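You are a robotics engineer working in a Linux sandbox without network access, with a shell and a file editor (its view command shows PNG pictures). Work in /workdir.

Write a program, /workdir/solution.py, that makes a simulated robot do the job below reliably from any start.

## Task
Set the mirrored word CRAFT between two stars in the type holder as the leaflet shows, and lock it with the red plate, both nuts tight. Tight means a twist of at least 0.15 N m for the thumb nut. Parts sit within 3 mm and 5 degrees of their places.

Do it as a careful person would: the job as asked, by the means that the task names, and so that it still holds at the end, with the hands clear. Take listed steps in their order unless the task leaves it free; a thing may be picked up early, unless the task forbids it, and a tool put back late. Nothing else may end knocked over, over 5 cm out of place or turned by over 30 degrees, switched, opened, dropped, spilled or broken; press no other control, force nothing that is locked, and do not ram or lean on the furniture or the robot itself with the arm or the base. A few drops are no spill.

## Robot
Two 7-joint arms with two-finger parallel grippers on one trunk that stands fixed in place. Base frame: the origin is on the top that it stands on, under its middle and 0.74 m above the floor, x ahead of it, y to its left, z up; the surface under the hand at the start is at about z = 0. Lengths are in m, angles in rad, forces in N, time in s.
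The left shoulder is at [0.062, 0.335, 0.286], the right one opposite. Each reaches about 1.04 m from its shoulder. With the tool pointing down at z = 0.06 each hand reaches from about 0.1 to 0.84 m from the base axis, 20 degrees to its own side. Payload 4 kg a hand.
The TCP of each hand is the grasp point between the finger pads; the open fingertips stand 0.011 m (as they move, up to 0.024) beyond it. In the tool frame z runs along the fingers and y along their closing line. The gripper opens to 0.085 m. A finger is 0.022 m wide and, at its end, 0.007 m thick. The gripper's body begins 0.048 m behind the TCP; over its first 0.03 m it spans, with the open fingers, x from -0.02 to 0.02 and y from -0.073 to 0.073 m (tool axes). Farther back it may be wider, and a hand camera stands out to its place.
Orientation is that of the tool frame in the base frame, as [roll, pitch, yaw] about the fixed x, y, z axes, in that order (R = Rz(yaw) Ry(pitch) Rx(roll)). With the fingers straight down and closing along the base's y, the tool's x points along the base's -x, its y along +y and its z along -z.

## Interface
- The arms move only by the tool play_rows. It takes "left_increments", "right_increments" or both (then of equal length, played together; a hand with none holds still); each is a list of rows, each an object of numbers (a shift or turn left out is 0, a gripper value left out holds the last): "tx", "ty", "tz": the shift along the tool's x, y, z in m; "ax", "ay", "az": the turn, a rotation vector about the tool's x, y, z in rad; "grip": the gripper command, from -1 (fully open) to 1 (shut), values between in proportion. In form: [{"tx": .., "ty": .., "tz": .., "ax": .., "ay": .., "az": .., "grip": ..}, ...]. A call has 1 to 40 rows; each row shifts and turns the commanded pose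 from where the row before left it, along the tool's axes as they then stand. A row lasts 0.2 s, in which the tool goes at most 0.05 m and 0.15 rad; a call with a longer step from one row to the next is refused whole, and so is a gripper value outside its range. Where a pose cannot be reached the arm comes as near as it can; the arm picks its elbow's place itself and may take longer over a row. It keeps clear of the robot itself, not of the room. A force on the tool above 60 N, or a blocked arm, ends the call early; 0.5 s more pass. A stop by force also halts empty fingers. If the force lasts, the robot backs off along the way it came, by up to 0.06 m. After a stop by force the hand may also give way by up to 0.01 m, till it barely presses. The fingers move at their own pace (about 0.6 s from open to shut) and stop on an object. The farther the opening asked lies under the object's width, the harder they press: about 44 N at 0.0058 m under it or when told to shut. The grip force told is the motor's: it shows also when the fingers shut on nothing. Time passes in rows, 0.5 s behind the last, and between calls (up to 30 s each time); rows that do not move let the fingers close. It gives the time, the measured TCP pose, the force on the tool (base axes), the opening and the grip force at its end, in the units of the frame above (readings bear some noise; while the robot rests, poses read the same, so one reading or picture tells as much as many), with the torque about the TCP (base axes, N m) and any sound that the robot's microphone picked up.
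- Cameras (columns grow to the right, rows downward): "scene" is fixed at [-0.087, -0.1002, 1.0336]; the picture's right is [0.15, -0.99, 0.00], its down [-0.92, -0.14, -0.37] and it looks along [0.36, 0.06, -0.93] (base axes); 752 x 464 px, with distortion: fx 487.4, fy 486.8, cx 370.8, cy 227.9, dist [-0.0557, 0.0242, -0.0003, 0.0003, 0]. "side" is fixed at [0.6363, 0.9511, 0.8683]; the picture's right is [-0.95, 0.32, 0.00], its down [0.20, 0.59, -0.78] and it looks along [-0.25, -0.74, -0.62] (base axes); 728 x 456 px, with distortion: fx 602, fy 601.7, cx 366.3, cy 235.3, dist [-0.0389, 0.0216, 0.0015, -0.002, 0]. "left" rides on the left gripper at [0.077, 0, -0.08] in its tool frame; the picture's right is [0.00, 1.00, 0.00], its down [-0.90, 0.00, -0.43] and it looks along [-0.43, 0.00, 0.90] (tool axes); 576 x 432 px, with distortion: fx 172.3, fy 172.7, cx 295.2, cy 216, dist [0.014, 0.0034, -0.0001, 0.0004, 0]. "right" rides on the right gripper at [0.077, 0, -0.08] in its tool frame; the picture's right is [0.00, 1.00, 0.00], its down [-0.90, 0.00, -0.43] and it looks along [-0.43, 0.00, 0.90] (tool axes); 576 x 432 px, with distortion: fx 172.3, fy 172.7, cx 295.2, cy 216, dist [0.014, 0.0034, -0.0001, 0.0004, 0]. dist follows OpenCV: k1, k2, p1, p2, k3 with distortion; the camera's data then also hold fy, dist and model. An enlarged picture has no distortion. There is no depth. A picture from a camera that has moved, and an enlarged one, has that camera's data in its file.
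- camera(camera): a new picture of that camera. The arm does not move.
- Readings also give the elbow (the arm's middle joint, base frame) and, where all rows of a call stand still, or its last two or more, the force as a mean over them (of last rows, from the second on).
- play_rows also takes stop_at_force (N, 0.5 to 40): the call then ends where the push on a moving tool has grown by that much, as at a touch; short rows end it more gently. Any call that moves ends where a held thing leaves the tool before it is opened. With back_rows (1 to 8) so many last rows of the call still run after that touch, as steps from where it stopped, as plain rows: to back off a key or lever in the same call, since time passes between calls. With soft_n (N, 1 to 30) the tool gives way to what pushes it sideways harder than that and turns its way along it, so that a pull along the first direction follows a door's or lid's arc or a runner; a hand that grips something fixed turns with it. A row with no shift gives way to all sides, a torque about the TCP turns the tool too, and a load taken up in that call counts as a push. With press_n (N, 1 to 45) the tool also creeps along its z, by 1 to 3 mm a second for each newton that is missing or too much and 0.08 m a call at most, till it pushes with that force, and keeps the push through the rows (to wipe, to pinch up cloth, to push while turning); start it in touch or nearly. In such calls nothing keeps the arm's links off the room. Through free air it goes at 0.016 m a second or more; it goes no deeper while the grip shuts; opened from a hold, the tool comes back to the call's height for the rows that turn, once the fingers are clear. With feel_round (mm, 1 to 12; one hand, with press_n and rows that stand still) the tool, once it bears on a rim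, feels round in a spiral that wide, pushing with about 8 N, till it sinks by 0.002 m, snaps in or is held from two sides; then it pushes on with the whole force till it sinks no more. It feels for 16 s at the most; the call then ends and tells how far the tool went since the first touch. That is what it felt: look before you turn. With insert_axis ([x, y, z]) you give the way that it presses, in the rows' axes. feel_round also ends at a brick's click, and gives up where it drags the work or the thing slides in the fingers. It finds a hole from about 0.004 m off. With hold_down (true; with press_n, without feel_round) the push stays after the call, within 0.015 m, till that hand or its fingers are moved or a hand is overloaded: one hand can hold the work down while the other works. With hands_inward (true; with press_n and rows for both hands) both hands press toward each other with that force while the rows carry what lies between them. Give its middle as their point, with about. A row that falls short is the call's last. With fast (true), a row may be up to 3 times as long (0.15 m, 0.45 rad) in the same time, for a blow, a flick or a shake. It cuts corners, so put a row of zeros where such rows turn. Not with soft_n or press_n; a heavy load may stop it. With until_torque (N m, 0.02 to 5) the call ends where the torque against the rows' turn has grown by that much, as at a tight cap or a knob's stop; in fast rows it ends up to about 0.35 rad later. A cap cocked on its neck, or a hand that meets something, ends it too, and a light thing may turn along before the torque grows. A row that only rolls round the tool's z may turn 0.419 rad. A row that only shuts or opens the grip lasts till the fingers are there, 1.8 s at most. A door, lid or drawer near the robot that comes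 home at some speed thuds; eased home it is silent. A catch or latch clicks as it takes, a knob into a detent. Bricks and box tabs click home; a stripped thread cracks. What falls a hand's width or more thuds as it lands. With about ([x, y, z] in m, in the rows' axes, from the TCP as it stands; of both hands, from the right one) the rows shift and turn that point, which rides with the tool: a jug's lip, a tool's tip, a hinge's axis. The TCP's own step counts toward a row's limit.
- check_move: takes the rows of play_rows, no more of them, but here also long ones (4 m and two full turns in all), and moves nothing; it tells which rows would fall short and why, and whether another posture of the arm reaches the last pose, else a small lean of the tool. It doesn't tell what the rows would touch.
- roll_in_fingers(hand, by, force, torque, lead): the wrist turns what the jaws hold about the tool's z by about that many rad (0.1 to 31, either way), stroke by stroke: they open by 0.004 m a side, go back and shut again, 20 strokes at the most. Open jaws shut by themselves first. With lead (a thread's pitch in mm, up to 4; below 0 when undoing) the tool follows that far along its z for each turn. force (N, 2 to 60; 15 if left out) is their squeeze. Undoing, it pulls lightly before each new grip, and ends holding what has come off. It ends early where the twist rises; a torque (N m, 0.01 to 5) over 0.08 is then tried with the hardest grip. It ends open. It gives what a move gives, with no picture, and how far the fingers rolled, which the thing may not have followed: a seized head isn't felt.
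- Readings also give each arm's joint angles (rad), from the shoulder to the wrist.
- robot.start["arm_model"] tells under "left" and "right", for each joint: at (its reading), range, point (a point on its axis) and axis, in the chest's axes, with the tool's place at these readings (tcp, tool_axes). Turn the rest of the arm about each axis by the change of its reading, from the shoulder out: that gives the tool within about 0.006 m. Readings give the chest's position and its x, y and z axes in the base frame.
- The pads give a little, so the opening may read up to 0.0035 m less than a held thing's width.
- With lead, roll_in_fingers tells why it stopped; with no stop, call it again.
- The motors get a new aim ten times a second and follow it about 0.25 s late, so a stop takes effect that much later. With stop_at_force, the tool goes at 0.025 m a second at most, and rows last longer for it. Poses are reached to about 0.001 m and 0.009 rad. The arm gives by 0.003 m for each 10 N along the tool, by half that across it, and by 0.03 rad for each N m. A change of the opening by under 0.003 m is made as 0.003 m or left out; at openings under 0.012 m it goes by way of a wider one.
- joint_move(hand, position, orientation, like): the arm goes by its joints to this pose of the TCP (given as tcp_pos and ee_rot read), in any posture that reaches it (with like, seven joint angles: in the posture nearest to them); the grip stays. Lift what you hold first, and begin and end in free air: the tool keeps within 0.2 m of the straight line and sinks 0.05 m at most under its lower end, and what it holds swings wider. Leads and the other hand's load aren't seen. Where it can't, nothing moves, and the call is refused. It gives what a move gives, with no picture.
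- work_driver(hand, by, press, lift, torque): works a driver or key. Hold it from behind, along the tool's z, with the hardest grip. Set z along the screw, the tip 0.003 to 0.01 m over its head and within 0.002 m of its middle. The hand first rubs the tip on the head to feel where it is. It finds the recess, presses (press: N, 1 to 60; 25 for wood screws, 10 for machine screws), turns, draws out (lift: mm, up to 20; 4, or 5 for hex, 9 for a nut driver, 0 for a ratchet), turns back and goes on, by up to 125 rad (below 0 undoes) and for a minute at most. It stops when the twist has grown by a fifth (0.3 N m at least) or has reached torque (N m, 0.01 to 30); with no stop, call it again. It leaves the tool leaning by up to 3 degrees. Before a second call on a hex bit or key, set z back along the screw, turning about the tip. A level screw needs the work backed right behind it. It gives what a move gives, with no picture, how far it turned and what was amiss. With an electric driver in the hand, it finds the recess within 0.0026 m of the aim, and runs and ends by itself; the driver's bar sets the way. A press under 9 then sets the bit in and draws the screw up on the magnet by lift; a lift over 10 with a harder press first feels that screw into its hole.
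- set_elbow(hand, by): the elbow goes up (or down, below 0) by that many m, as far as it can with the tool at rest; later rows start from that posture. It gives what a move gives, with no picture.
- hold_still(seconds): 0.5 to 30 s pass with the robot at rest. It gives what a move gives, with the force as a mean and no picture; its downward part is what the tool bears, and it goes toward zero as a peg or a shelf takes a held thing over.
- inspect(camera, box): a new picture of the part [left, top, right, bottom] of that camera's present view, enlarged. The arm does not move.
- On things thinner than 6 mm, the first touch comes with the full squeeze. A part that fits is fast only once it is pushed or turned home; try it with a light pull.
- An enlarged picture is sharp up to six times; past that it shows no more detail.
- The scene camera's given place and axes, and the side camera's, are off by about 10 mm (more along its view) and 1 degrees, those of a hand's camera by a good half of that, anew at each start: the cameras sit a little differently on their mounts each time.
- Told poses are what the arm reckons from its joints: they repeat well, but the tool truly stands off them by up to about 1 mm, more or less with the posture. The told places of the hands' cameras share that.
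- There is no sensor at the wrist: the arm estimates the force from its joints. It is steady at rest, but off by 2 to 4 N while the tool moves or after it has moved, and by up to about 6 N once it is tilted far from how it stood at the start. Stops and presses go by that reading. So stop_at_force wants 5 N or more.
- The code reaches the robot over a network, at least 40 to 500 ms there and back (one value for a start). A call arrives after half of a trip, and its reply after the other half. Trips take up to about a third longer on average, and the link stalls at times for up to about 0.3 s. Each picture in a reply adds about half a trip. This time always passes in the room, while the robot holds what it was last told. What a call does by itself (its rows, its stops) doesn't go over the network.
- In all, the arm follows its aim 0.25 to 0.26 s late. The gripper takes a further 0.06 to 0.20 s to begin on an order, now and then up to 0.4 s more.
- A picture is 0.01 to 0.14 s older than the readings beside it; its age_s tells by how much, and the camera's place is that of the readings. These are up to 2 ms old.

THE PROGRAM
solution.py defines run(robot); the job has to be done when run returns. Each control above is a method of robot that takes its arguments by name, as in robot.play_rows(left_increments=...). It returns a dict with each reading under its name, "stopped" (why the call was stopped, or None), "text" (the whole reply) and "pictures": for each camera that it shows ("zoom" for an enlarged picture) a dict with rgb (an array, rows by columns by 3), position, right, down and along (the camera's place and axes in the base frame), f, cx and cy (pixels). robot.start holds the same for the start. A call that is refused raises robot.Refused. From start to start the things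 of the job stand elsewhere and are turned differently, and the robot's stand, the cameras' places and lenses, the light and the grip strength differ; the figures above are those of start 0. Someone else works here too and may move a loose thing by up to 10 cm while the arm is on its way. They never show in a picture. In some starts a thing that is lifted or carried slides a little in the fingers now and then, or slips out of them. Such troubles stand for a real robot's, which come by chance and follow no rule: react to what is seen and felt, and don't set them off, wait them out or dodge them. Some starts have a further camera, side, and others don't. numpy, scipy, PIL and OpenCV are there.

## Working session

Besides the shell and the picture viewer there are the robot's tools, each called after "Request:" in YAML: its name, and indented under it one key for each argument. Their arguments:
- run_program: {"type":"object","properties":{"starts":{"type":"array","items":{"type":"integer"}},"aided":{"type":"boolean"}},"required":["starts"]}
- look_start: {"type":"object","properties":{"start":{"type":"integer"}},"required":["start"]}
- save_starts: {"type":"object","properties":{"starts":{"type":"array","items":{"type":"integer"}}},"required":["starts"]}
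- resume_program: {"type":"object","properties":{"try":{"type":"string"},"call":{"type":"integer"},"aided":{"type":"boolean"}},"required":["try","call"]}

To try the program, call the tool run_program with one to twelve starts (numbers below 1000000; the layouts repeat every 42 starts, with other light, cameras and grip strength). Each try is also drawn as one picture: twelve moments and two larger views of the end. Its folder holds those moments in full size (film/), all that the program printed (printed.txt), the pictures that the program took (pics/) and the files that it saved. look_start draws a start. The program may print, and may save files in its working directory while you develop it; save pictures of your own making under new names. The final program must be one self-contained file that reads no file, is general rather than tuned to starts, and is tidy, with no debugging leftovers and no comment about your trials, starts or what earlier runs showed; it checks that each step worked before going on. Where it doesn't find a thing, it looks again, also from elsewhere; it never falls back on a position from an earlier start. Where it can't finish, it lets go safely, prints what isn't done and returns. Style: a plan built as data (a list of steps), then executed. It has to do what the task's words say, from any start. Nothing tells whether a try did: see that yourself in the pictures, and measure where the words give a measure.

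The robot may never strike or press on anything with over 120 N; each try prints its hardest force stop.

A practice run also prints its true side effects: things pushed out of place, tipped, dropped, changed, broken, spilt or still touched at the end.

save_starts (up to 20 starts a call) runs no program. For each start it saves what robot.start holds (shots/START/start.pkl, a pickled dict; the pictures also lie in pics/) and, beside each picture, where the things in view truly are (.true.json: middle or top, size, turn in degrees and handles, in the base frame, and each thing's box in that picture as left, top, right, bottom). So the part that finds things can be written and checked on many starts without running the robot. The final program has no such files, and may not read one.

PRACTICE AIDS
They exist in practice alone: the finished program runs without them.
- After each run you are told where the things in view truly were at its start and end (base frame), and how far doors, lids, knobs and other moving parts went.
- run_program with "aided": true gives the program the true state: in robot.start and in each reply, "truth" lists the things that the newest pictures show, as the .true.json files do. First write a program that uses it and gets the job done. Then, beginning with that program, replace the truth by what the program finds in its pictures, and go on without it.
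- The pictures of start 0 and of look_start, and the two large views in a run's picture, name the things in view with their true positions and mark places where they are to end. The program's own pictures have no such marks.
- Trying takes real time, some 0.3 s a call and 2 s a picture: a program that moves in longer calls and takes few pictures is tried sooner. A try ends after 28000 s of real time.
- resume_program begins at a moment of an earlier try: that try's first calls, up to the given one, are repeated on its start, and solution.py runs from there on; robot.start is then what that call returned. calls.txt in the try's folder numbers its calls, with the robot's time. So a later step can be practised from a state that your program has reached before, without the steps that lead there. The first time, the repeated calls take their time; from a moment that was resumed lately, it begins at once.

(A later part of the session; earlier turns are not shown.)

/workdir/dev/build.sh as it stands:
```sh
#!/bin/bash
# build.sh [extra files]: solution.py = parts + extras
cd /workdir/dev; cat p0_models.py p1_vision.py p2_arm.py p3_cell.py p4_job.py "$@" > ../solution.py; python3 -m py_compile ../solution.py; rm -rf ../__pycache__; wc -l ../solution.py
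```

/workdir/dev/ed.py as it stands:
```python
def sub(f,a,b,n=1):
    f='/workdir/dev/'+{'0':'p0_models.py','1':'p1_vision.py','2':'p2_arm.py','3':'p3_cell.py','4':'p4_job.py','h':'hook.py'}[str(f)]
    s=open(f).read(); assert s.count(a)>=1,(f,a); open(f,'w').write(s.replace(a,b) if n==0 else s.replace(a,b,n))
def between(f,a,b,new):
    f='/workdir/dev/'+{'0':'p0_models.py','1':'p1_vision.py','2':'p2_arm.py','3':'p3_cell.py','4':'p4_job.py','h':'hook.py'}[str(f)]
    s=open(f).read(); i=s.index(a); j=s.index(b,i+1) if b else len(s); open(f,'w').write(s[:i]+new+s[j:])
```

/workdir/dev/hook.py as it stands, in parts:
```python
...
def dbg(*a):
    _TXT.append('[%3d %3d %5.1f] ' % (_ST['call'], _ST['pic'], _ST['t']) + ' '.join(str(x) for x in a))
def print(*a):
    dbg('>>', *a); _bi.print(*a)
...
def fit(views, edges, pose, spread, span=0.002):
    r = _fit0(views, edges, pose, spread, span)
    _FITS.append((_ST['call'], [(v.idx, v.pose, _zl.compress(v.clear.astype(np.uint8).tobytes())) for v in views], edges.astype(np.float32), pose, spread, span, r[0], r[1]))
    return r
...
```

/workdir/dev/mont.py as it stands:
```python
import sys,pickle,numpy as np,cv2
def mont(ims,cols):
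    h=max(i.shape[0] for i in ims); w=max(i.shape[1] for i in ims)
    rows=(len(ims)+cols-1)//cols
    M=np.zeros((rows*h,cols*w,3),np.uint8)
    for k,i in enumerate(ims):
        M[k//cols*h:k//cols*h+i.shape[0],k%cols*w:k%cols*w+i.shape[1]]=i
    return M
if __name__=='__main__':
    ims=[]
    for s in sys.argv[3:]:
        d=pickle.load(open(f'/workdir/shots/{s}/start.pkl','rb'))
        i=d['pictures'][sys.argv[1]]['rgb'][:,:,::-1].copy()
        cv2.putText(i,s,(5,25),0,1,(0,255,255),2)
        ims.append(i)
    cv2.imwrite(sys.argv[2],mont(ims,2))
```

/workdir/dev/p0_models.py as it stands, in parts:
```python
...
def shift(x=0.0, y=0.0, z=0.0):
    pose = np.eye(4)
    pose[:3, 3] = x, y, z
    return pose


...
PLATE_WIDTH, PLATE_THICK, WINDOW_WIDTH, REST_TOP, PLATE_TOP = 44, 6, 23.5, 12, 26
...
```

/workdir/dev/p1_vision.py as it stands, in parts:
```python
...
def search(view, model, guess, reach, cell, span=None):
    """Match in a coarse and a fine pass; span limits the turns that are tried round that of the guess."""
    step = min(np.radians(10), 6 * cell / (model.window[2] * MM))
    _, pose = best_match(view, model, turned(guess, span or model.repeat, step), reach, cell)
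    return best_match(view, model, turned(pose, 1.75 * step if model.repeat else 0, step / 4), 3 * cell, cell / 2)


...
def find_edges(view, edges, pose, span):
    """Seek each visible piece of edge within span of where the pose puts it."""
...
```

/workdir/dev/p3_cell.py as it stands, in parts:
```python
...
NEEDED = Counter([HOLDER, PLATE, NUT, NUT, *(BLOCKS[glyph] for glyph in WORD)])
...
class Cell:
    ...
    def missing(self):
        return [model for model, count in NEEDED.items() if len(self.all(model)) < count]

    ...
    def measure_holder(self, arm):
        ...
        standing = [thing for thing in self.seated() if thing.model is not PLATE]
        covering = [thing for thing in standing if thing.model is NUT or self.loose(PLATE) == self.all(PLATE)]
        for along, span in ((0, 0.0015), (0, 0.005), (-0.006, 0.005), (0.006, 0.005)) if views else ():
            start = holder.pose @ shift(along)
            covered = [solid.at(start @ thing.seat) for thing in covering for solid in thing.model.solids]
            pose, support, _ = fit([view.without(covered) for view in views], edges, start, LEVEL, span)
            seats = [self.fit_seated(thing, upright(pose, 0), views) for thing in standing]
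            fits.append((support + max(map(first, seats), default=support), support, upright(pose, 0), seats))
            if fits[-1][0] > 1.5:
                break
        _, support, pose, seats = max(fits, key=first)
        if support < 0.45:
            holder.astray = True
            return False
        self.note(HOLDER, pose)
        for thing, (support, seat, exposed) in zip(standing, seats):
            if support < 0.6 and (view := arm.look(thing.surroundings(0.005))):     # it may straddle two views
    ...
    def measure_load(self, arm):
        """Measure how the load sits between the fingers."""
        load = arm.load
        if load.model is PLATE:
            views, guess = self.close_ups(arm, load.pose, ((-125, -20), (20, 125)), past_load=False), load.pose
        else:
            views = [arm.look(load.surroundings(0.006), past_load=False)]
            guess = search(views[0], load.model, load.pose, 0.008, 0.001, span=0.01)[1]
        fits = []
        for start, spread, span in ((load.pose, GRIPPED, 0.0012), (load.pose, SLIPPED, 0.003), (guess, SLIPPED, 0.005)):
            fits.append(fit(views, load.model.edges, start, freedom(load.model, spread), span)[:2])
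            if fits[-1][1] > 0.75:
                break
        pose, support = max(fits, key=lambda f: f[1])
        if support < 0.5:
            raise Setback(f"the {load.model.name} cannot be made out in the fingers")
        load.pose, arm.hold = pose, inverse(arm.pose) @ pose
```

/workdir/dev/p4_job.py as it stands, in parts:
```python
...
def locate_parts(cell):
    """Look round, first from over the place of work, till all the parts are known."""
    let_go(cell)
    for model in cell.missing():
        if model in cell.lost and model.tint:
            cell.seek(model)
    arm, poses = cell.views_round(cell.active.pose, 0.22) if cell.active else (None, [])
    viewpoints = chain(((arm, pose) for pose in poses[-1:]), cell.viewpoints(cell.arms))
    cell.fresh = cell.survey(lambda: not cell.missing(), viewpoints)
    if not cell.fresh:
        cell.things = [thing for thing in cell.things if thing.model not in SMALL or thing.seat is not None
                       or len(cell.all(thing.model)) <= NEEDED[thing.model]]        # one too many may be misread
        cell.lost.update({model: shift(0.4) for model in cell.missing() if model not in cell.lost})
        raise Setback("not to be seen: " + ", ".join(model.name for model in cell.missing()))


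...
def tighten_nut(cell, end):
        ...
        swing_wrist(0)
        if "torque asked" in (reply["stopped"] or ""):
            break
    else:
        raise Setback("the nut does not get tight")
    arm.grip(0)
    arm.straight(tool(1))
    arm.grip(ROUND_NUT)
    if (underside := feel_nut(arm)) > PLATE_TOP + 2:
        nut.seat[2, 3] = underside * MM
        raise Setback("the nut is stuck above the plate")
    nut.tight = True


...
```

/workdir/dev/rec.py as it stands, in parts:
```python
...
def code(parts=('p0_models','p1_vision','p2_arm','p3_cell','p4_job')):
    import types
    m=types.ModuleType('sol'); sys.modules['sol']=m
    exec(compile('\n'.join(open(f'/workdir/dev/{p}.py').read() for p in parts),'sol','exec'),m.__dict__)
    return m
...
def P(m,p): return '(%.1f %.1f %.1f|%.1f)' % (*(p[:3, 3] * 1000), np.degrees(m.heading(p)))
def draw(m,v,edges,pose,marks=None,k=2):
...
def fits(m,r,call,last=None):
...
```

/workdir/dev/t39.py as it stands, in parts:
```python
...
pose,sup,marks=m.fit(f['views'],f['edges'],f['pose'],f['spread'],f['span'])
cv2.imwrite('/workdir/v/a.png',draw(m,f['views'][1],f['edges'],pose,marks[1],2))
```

```bash
cd /workdir; grep -E "^\[(95[2-8]|966) " runs/052_start3060/dbg.txt | grep -v "n \[(.*), (.*)" | cut -c1-200; cat > dev/t44.py <<'EOF'
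from rec import *
from mont import mont
m=code()
r=sys.argv[1]; ims=[]
for c in map(int,sys.argv[2:]):
    for f in fits(m,r,c):
        if len(f['views'])==1:
            v=f['views'][0]; mk=m.find_edges(v,f['edges'],f['res'],0.0006)
            im=draw(m,v,f['edges'],f['res'],mk,1); cv2.putText(im,'%d %.2f'%(c,f['sup']),(5,25),0,0.8,(0,255,255),2); ims.append(im)
cv2.imwrite('/workdir/v/a.png',mont(ims[:6],3))
EOF
cd dev; python3 t44.py 52_start3060 952 966
```

```text
[952 250 1382.8] search nut 0.64 (384.0 -62.1 112.9|-89.5) 
[952 250 1382.8] fit sup 0.67 n [(21, 23)] (382.0 -63.0 112.8|-89.5) d[0.39 -0.50 -0.08|0.1 0.1 -0.0] 
[952 250 1382.8] fit sup 0.42 n [(23, 24)] (382.6 -62.5 111.7|-89.5) d[-0.08 0.13 -1.21|0.2 19.6 -0.0] 
[952 250 1382.8] fit sup 0.74 n [(22, 23)] (384.0 -61.6 109.8|-89.5) d[-0.44 -0.01 -3.09|0.0 42.1 -0.0] 
[952 250 1382.8] measure_load hold [-1.67 -0.19 -30.19|-26.5 38.2 1054.6] w 24.8 
[954 250 1386.8] travel left (345.9 18.7 80.2|-150.2) err [-0.31 0.28 -0.12|0.4 0.3 1.1] j [ 0.37  0.66 -0.63  1.92  0.56  0.69  1.3 ] 
[955 250 1388.2] straight None (345.9 18.7 70.7|-150.2) err [0.65 0.62 0.39|-1.6 0.3 1.1] F [0.4, 0.4, 0.9] 
[956 250 1389.1] straight None (345.9 18.7 70.7|-150.2) err [-0.06 -0.36 0.41|-1.6 0.3 1.1] F [0.5, 0.5, 0.6] 
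[957 250 1391.4] STOP stopped in row 7 (left hand): the force on the tool changed by as much as was asked; the commanded pose now lies on the row's line, as far along as the tool got
[957 250 1391.4] straight stopped in row 7 (left hand): the force on the tool changed by as much as was asked; the commanded pose now lies on the row's line, as far along as the tool got (345.9 18.7 5
[958 250 1392.9] STOP stopped in row 4 (left hand): the force on the tool changed by as much as was asked; the commanded pose now lies on the row's line, as far along as the tool got
[958 250 1392.9] straight stopped in row 4 (left hand): the force on the tool changed by as much as was asked; the commanded pose now lies on the row's line, as far along as the tool got (345.9 18.7 5
[958 250 1392.9] lower_onto left 6.90 load in holder [-0.04 0.20 6.90|-1.0 1.3 -1.1] F [1.0, 1.9, 1.5] (8.8s)
[966 254 1397.6] search nut 0.65 (387.3 -61.1 110.0|-89.8) 
[966 254 1397.6] fit sup 0.71 n [(24, 24)] (384.9 -61.9 110.0|-89.8) d[-0.27 0.08 0.01|0.0 0.0 0.0] 
[966 254 1397.6] fit sup 0.78 n [(22, 24)] (384.8 -61.8 110.4|-89.8) d[-0.35 -0.05 0.35|0.3 18.5 0.0] 
[966 254 1397.6] measure_load hold [-1.79 -0.50 -29.82|-36.0 55.1 1054.3] w 24.8 
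```

View /workdir/v/a.png

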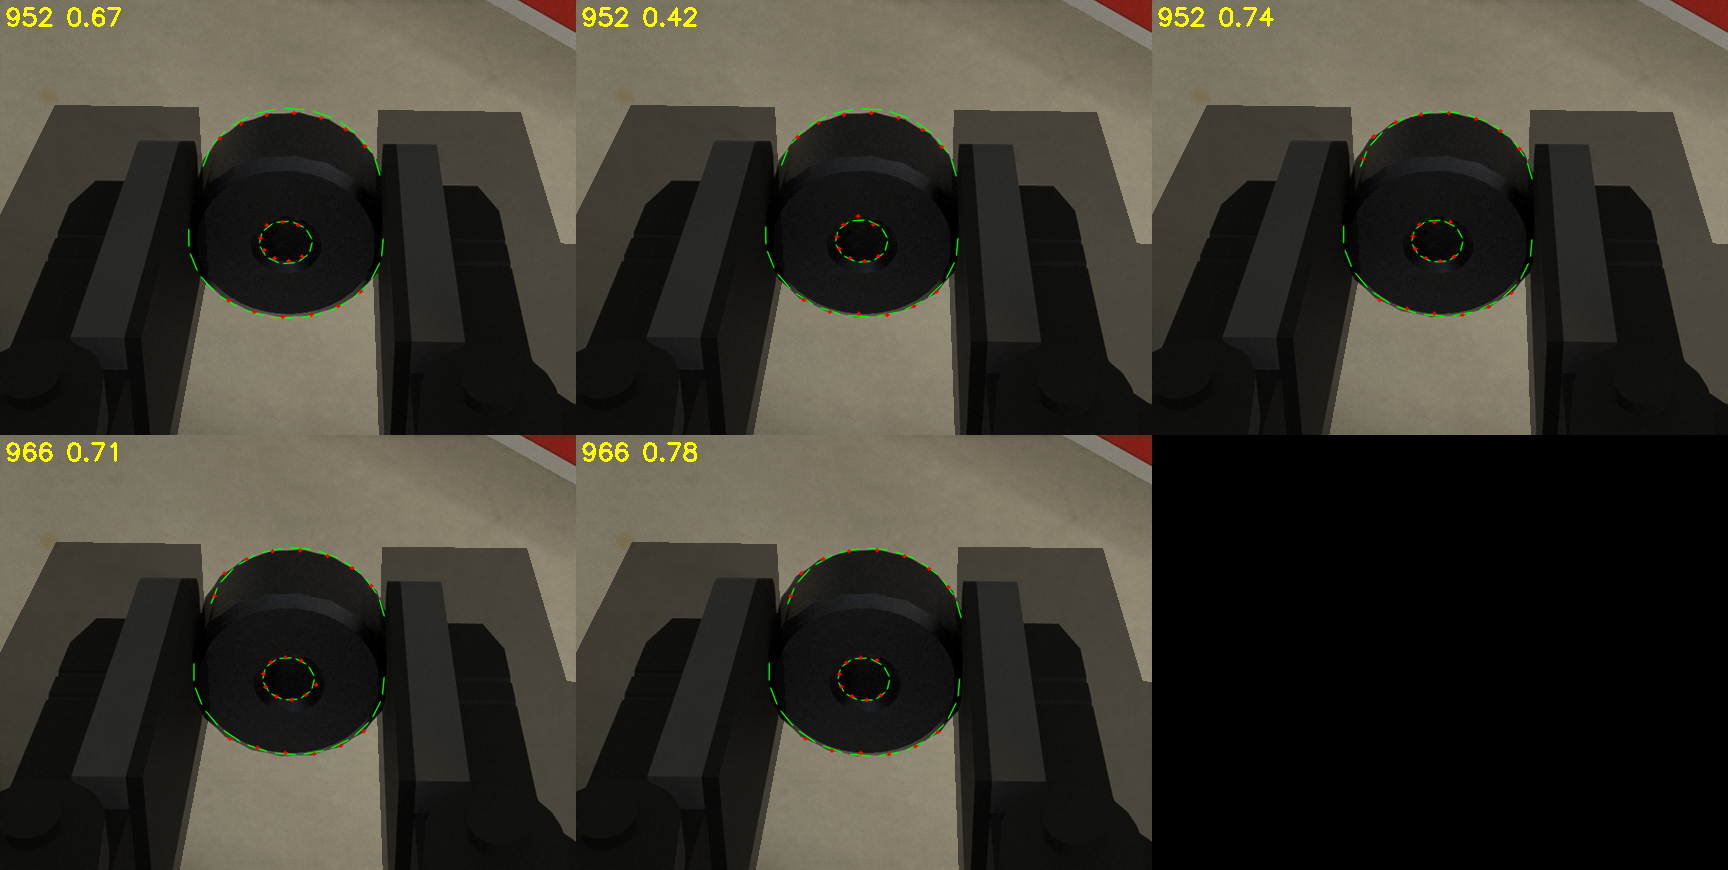

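```bash
cd /workdir; f=runs/052_start3062/dbg.txt; n=$(grep -n "has left its" $f | head -1 | cut -d: -f1); head -$((n+90)) $f | tail -190 | grep -E ">>|lower_onto|measure_h|SIL|TAKE|SOUND|STOP" | cut -c1-190 | head -20; head -$n $f | tail -7 | cut -c1-170; echo; f=runs/052_start3058/dbg.txt; n=$(grep -n "no free way" $f | head -1 | cut -d: -f1); head -$((n+30)) $f | tail -42 | grep -E ">>|check|choose|travel|grip" | cut -c1-250 | head -14
```

```text
[223  60 247.5] lower_onto left -0.19 load in holder [-0.27 0.26 -0.20|-0.3 -3.7 -2.3] F [0.2, 0.2, -1.4] (7.1s)
[232  63 253.3] measure_holder True (472.0 -37.2 0.0|176.1) seats T(-40.1 0.0 12.0|0.1) F(-22.5 0.3 12.0|0.1) *(-57.2 -0.1 12.0|0.0) 
[232  63 253.3] >> Done: set block 3, F
[246  64 274.3] STOP stopped in row 12 (left hand): the held thing left the tool; the commanded pose is now the measured one
[246  64 274.3] SOUND heard: thud
[246  64 274.3] >> Setback in 'set block 4, A': the A slipped out of the fingers
[278  72 299.5] SIL A 7 views merit 0.90 centre [439.67 -41.91  29.75] tilt 88 up [-0.28 -0.96  0.03] (3.1s)
[282  73 304.1] >> Done: find the parts
[285  73 313.1] TAKE A left w 22 q [ 0.45 -1.13  0.06 -1.39 -0.56  0.28] cost 2.5 strain 0.5 residual 0
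[297  73 340.7] >> Done: stand up what has fallen
[314  78 357.3] measure_holder True (473.0 -37.0 0.0|176.1) seats T(-37.9 0.0 12.0|-0.3) F(-20.5 0.2 12.0|0.3) *(-54.9 -0.1 12.0|0.0) (3.1s)
[319  79 363.4] lower_onto left 0.25 load in holder [-0.46 0.15 0.25|0.2 -1.4 -6.1] F [-0.7, 0.0, -2.3] (4.2s)
[329  83 369.9] >> Setback in 'set block 4, A': block T has left its place in the holder
[361  91 397.4] SIL T 7 views merit 0.91 centre [510.85 -39.48  24.96] tilt 0 up [ 0.01 -0.    1.  ] (1.2s)
[365  92 400.7] >> Done: find the parts
[368  92 417.8] TAKE A left w 22 q [ 0.55 -0.73  0.05  0.67  0.   -0.  ] cost 1.7 strain 0.4 residual 0
[375  92 427.9] STOP stopped in row 13 (left hand): the held thing left the tool; the commanded pose is now the measured one
[375  92 427.9] >> Setback in 'stand up what has fallen': the A slipped out of the fingers
[407 100 456.6] SIL A 7 views merit 0.91 centre [461.43 -86.04  10.18] tilt 90 up [ 1.  0. -0.] (1.4s)
[411 101 460.5] >> Done: find the parts
[328  82 369.9] fit sup 0.76 n [(25, 25), (29, 29), (31, 31)] (470.9 -36.9 -0.7|176.1) d[2.03 0.06 -0.69|1.0 -3.1 0.5] 
[328  82 369.9] fit sup 0.42 n [(0, 1), (10, 19), (0, 0)] (507.8 -39.4 12.0|175.8) d[0.97 -0.04 0.00|0.0 0.0 -1.6] 
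[328  82 369.9] fit sup 0.55 n [(0, 0), (19, 24), (0, 0)] (492.1 -38.5 12.0|176.1) d[-0.70 -0.07 0.00|0.0 0.0 -6.1] 
[328  82 369.9] fit sup 1.00 n [(20, 20), (0, 0), (0, 0)] (527.9 -40.6 12.0|176.1) d[-2.21 -0.03 0.00|0.0 0.0 -0.7] 
[328  82 369.9] fit sup 1.00 n [(0, 0), (28, 28), (0, 0)] (473.9 -37.3 12.0|176.1) d[0.05 0.23 0.00|0.0 0.0 -1.1] 
[329  83 369.9] fit sup 0.50 n [(13, 22)] (507.7 -39.4 12.0|175.8) d[1.06 -0.03 0.00|0.0 0.0 -0.2] 
[329  83 369.9] >> Setback in 'set block 4, A': block T has left its place in the holder

[139  40 208.9] grip 34.1 -> 34.4 
[142  40 211.6] travel right (296.2 82.8 140.0|-92.5) err [-0.06 -0.32 -0.20|-1.6 -4.0 -0.0] j [ 1.57  0.68  0.84  1.67 -0.57  1.05 -2.16] 
[146  43 212.8] >> Done: set block 1, *
[146  43 212.8] choose T (15.6 162.6 0.0|-149.4) left final False q [ 0.32 -2.22  0.04 -0.39 -0.56 -0.  ] goal (180.0 150.0 0.0|-90.0) 
[149  43 220.9] travel right (283.8 -612.0 200.0|-51.6) err [0.11 -0.45 0.70|-0.6 -0.0 1.0] j [-0.22  0.32  0.88  1.97 -0.29  0.99  0.33] (4.1s)
[150  43 222.9] grip 34.0 -> 34.0 
[150  43 222.9] >> Setback in 'set block 2, T': the left arm finds no free way
[152  43 242.7] travel left (231.1 666.6 220.0|-45.8) err [-0.38 -0.99 -0.50|0.6 0.0 3.0] j [-0.76  0.27  0.44  1.86 -0.13  1.04  2.05] (9.7s)
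[160  50 243.9] >> Done: find the parts
[160  50 243.9] choose T (15.6 162.6 0.0|-149.4) right final False q [ 0.54  1.51  0.04 -0.98 -0.28 -0.  ] goal (180.0 150.0 0.0|-180.0) 
[162  50 258.1] travel left (283.8 612.0 200.0|51.6) err [-0.60 0.37 0.60|-1.6 2.0 1.0] j [-0.3   0.29  0.76  1.97 -0.25  0.97  0.28] (3.4s)
[163  50 259.8] grip 34.0 -> 34.4 
[168  50 268.0] travel right (31.7 172.2 87.0|30.6) err [0.02 0.17 -0.49|-1.2 -3.7 -2.0] j [ 1.46  0.8  -0.04  1.44 -0.23  1.08 -0.83] (4.8s)
[173  51 275.2] grip 0.0 -> 22.1 
```

```bash
cd /workdir; cat > dev/t45.py <<'EOF'
import re,glob,numpy as np,sys
sups=[];bad=[]
for f in sorted(sum((glob.glob(f'/workdir/runs/0{r}_*/dbg.txt') for r in sys.argv[1:]),[])):
    rec=[];hs=[]
    for l in open(f):
        m=re.search(r'fit sup ([\d.]+) n \[(.*)\] \((\S+) (\S+) (\S+)\|',l)
        if m and abs(float(m[5]))<4 and m[2].count('(')>=2: hs.append(float(m[1]))
        if 'measure_holder True' in l:
            s=[float(x) for x in re.findall(r'\*\((-\d+\.\d)',l)]
            if s and hs: rec.append((int(l[1:].split()[0]),s[0],hs,'plate' in l))
        if 'measure_holder' in l or '>>' in l or 'travel' in l: hs=[]
    if not rec: continue
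    med=np.median([r[1] for r in rec])
    for c,s,hs,p in rec:
        sups.append((max(hs),abs(s-med),p))
        if abs(s-med)>0.9: print(f.split('/')[-2],c,'%.1f'%(s-med),hs,p)
S=np.array(sups); print(len(S))
for p in (0,1):
  for lo,hi in((0,.6),(.6,.7),(.7,.8),(.8,.9),(.9,1.1)):
    k=(S[:,0]>=lo)&(S[:,0]<hi)&(S[:,2]==p); print(p,lo,k.sum(),(S[k,1]>0.9).sum())
EOF
python3 dev/t45.py 50 52
```

```text
052_start3051 267 -2.4 [0.64] False
052_start3062 314 2.3 [0.55] False
504
0 0 19 1
0 0.6 49 1
0 0.7 98 0
0 0.8 33 0
0 0.9 144 0
1 0 1 0
1 0.6 0 0
1 0.7 34 0
1 0.8 77 0
1 0.9 49 0
```

```bash
cd /workdir/dev; cat > t46.py <<'EOF'
from rec import *
m=code()
for r,c in (('52_start3051',267),('52_start3062',314),('52_start3062',328)):
    f=fits(m,r,c)[0]
    print(r,c,[(round(s,2),P(m,p)) for p,s,_ in (m.fit(f['views'],f['edges'],f['pose']@m.shift(a),m.LEVEL,sp) for a,sp in ((0,.0015),(0,.005),(-.006,.005),(.006,.005)))])
EOF
python3 t46.py
python3 - <<'EOF'
from ed import *
sub(3,'if fits[-1][0] > 1.5:','if fits[-1][0] > 1.8:')
sub(3,'''        pose, support = max(fits, key=lambda f: f[1])
        if support < 0.5:''','''        pose, support = max(fits, key=lambda f: f[1] + 0.12 * (f is fits[0]))      # a looser fit has to do clearly better
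        if support < 0.5:''')
sub(4,'''    for model in cell.missing():
        if model in cell.lost and model.tint:
''','''    for model in NEEDED:
        if model in cell.missing() and model in cell.lost and model.tint:
''')
sub(4,'> PLATE_TOP + 2:','> PLATE_TOP + 2.8:')
EOF
awk 'length>120{print FILENAME": "FNR}' p?_*.py
```

```text
52_start3051 267 [(np.float64(0.73), '(330.1 17.1 -0.7|-91.8)'), (np.float64(0.82), '(330.2 19.8 -0.6|-91.8)'), (np.float64(0.82), '(330.2 19.8 -0.6|-91.8)'), (np.float64(0.09), '(329.9 12.1 -0.6|-91.8)')]
52_start3062 314 [(np.float64(1.0), '(527.9 -40.7 11.2|176.1)'), (np.float64(1.0), '(527.9 -40.7 11.2|176.1)'), (np.float64(0.17), '(536.7 -41.2 11.9|177.2)'), (np.float64(1.0), '(527.8 -40.7 11.4|176.1)')]
52_start3062 328 [(np.float64(0.76), '(470.9 -36.9 -0.7|176.1)'), (np.float64(0.76), '(470.9 -36.9 -0.7|176.1)'), (np.float64(0.19), '(476.1 -37.2 -0.6|176.1)'), (np.float64(0.76), '(470.8 -36.9 -0.7|176.1)')]
p3_cell.py: 508
```

```bash
cd /workdir/dev; python3 - <<'EOF'
from ed import *
sub(3,'''        pose, support = max(fits, key=lambda f: f[1] + 0.12 * (f is fits[0]))      # a looser fit has to do clearly better
''','''        pose, support = max(fits, key=lambda f: f[1] + 0.12 * (f is fits[0]))       # a slide has to show clearly
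''')
EOF
sed -i 's/(.52_start3051.,267),(.52_start3062.,314),(.52_start3062.,328)/("52_start3062",313),/' t46.py; python3 t46.py; awk 'length>120{print FILENAME": "FNR}' p?_*.py; ./build.sh hook.py
```

```text
52_start3062 313 [(np.float64(0.55), '(473.0 -37.0 -0.8|176.1)'), (np.float64(0.94), '(470.9 -36.8 -1.3|176.1)'), (np.float64(0.8), '(475.8 -37.2 -0.8|176.1)'), (np.float64(0.14), '(465.7 -36.5 -0.7|176.1)')]
2283 ../solution.py
```

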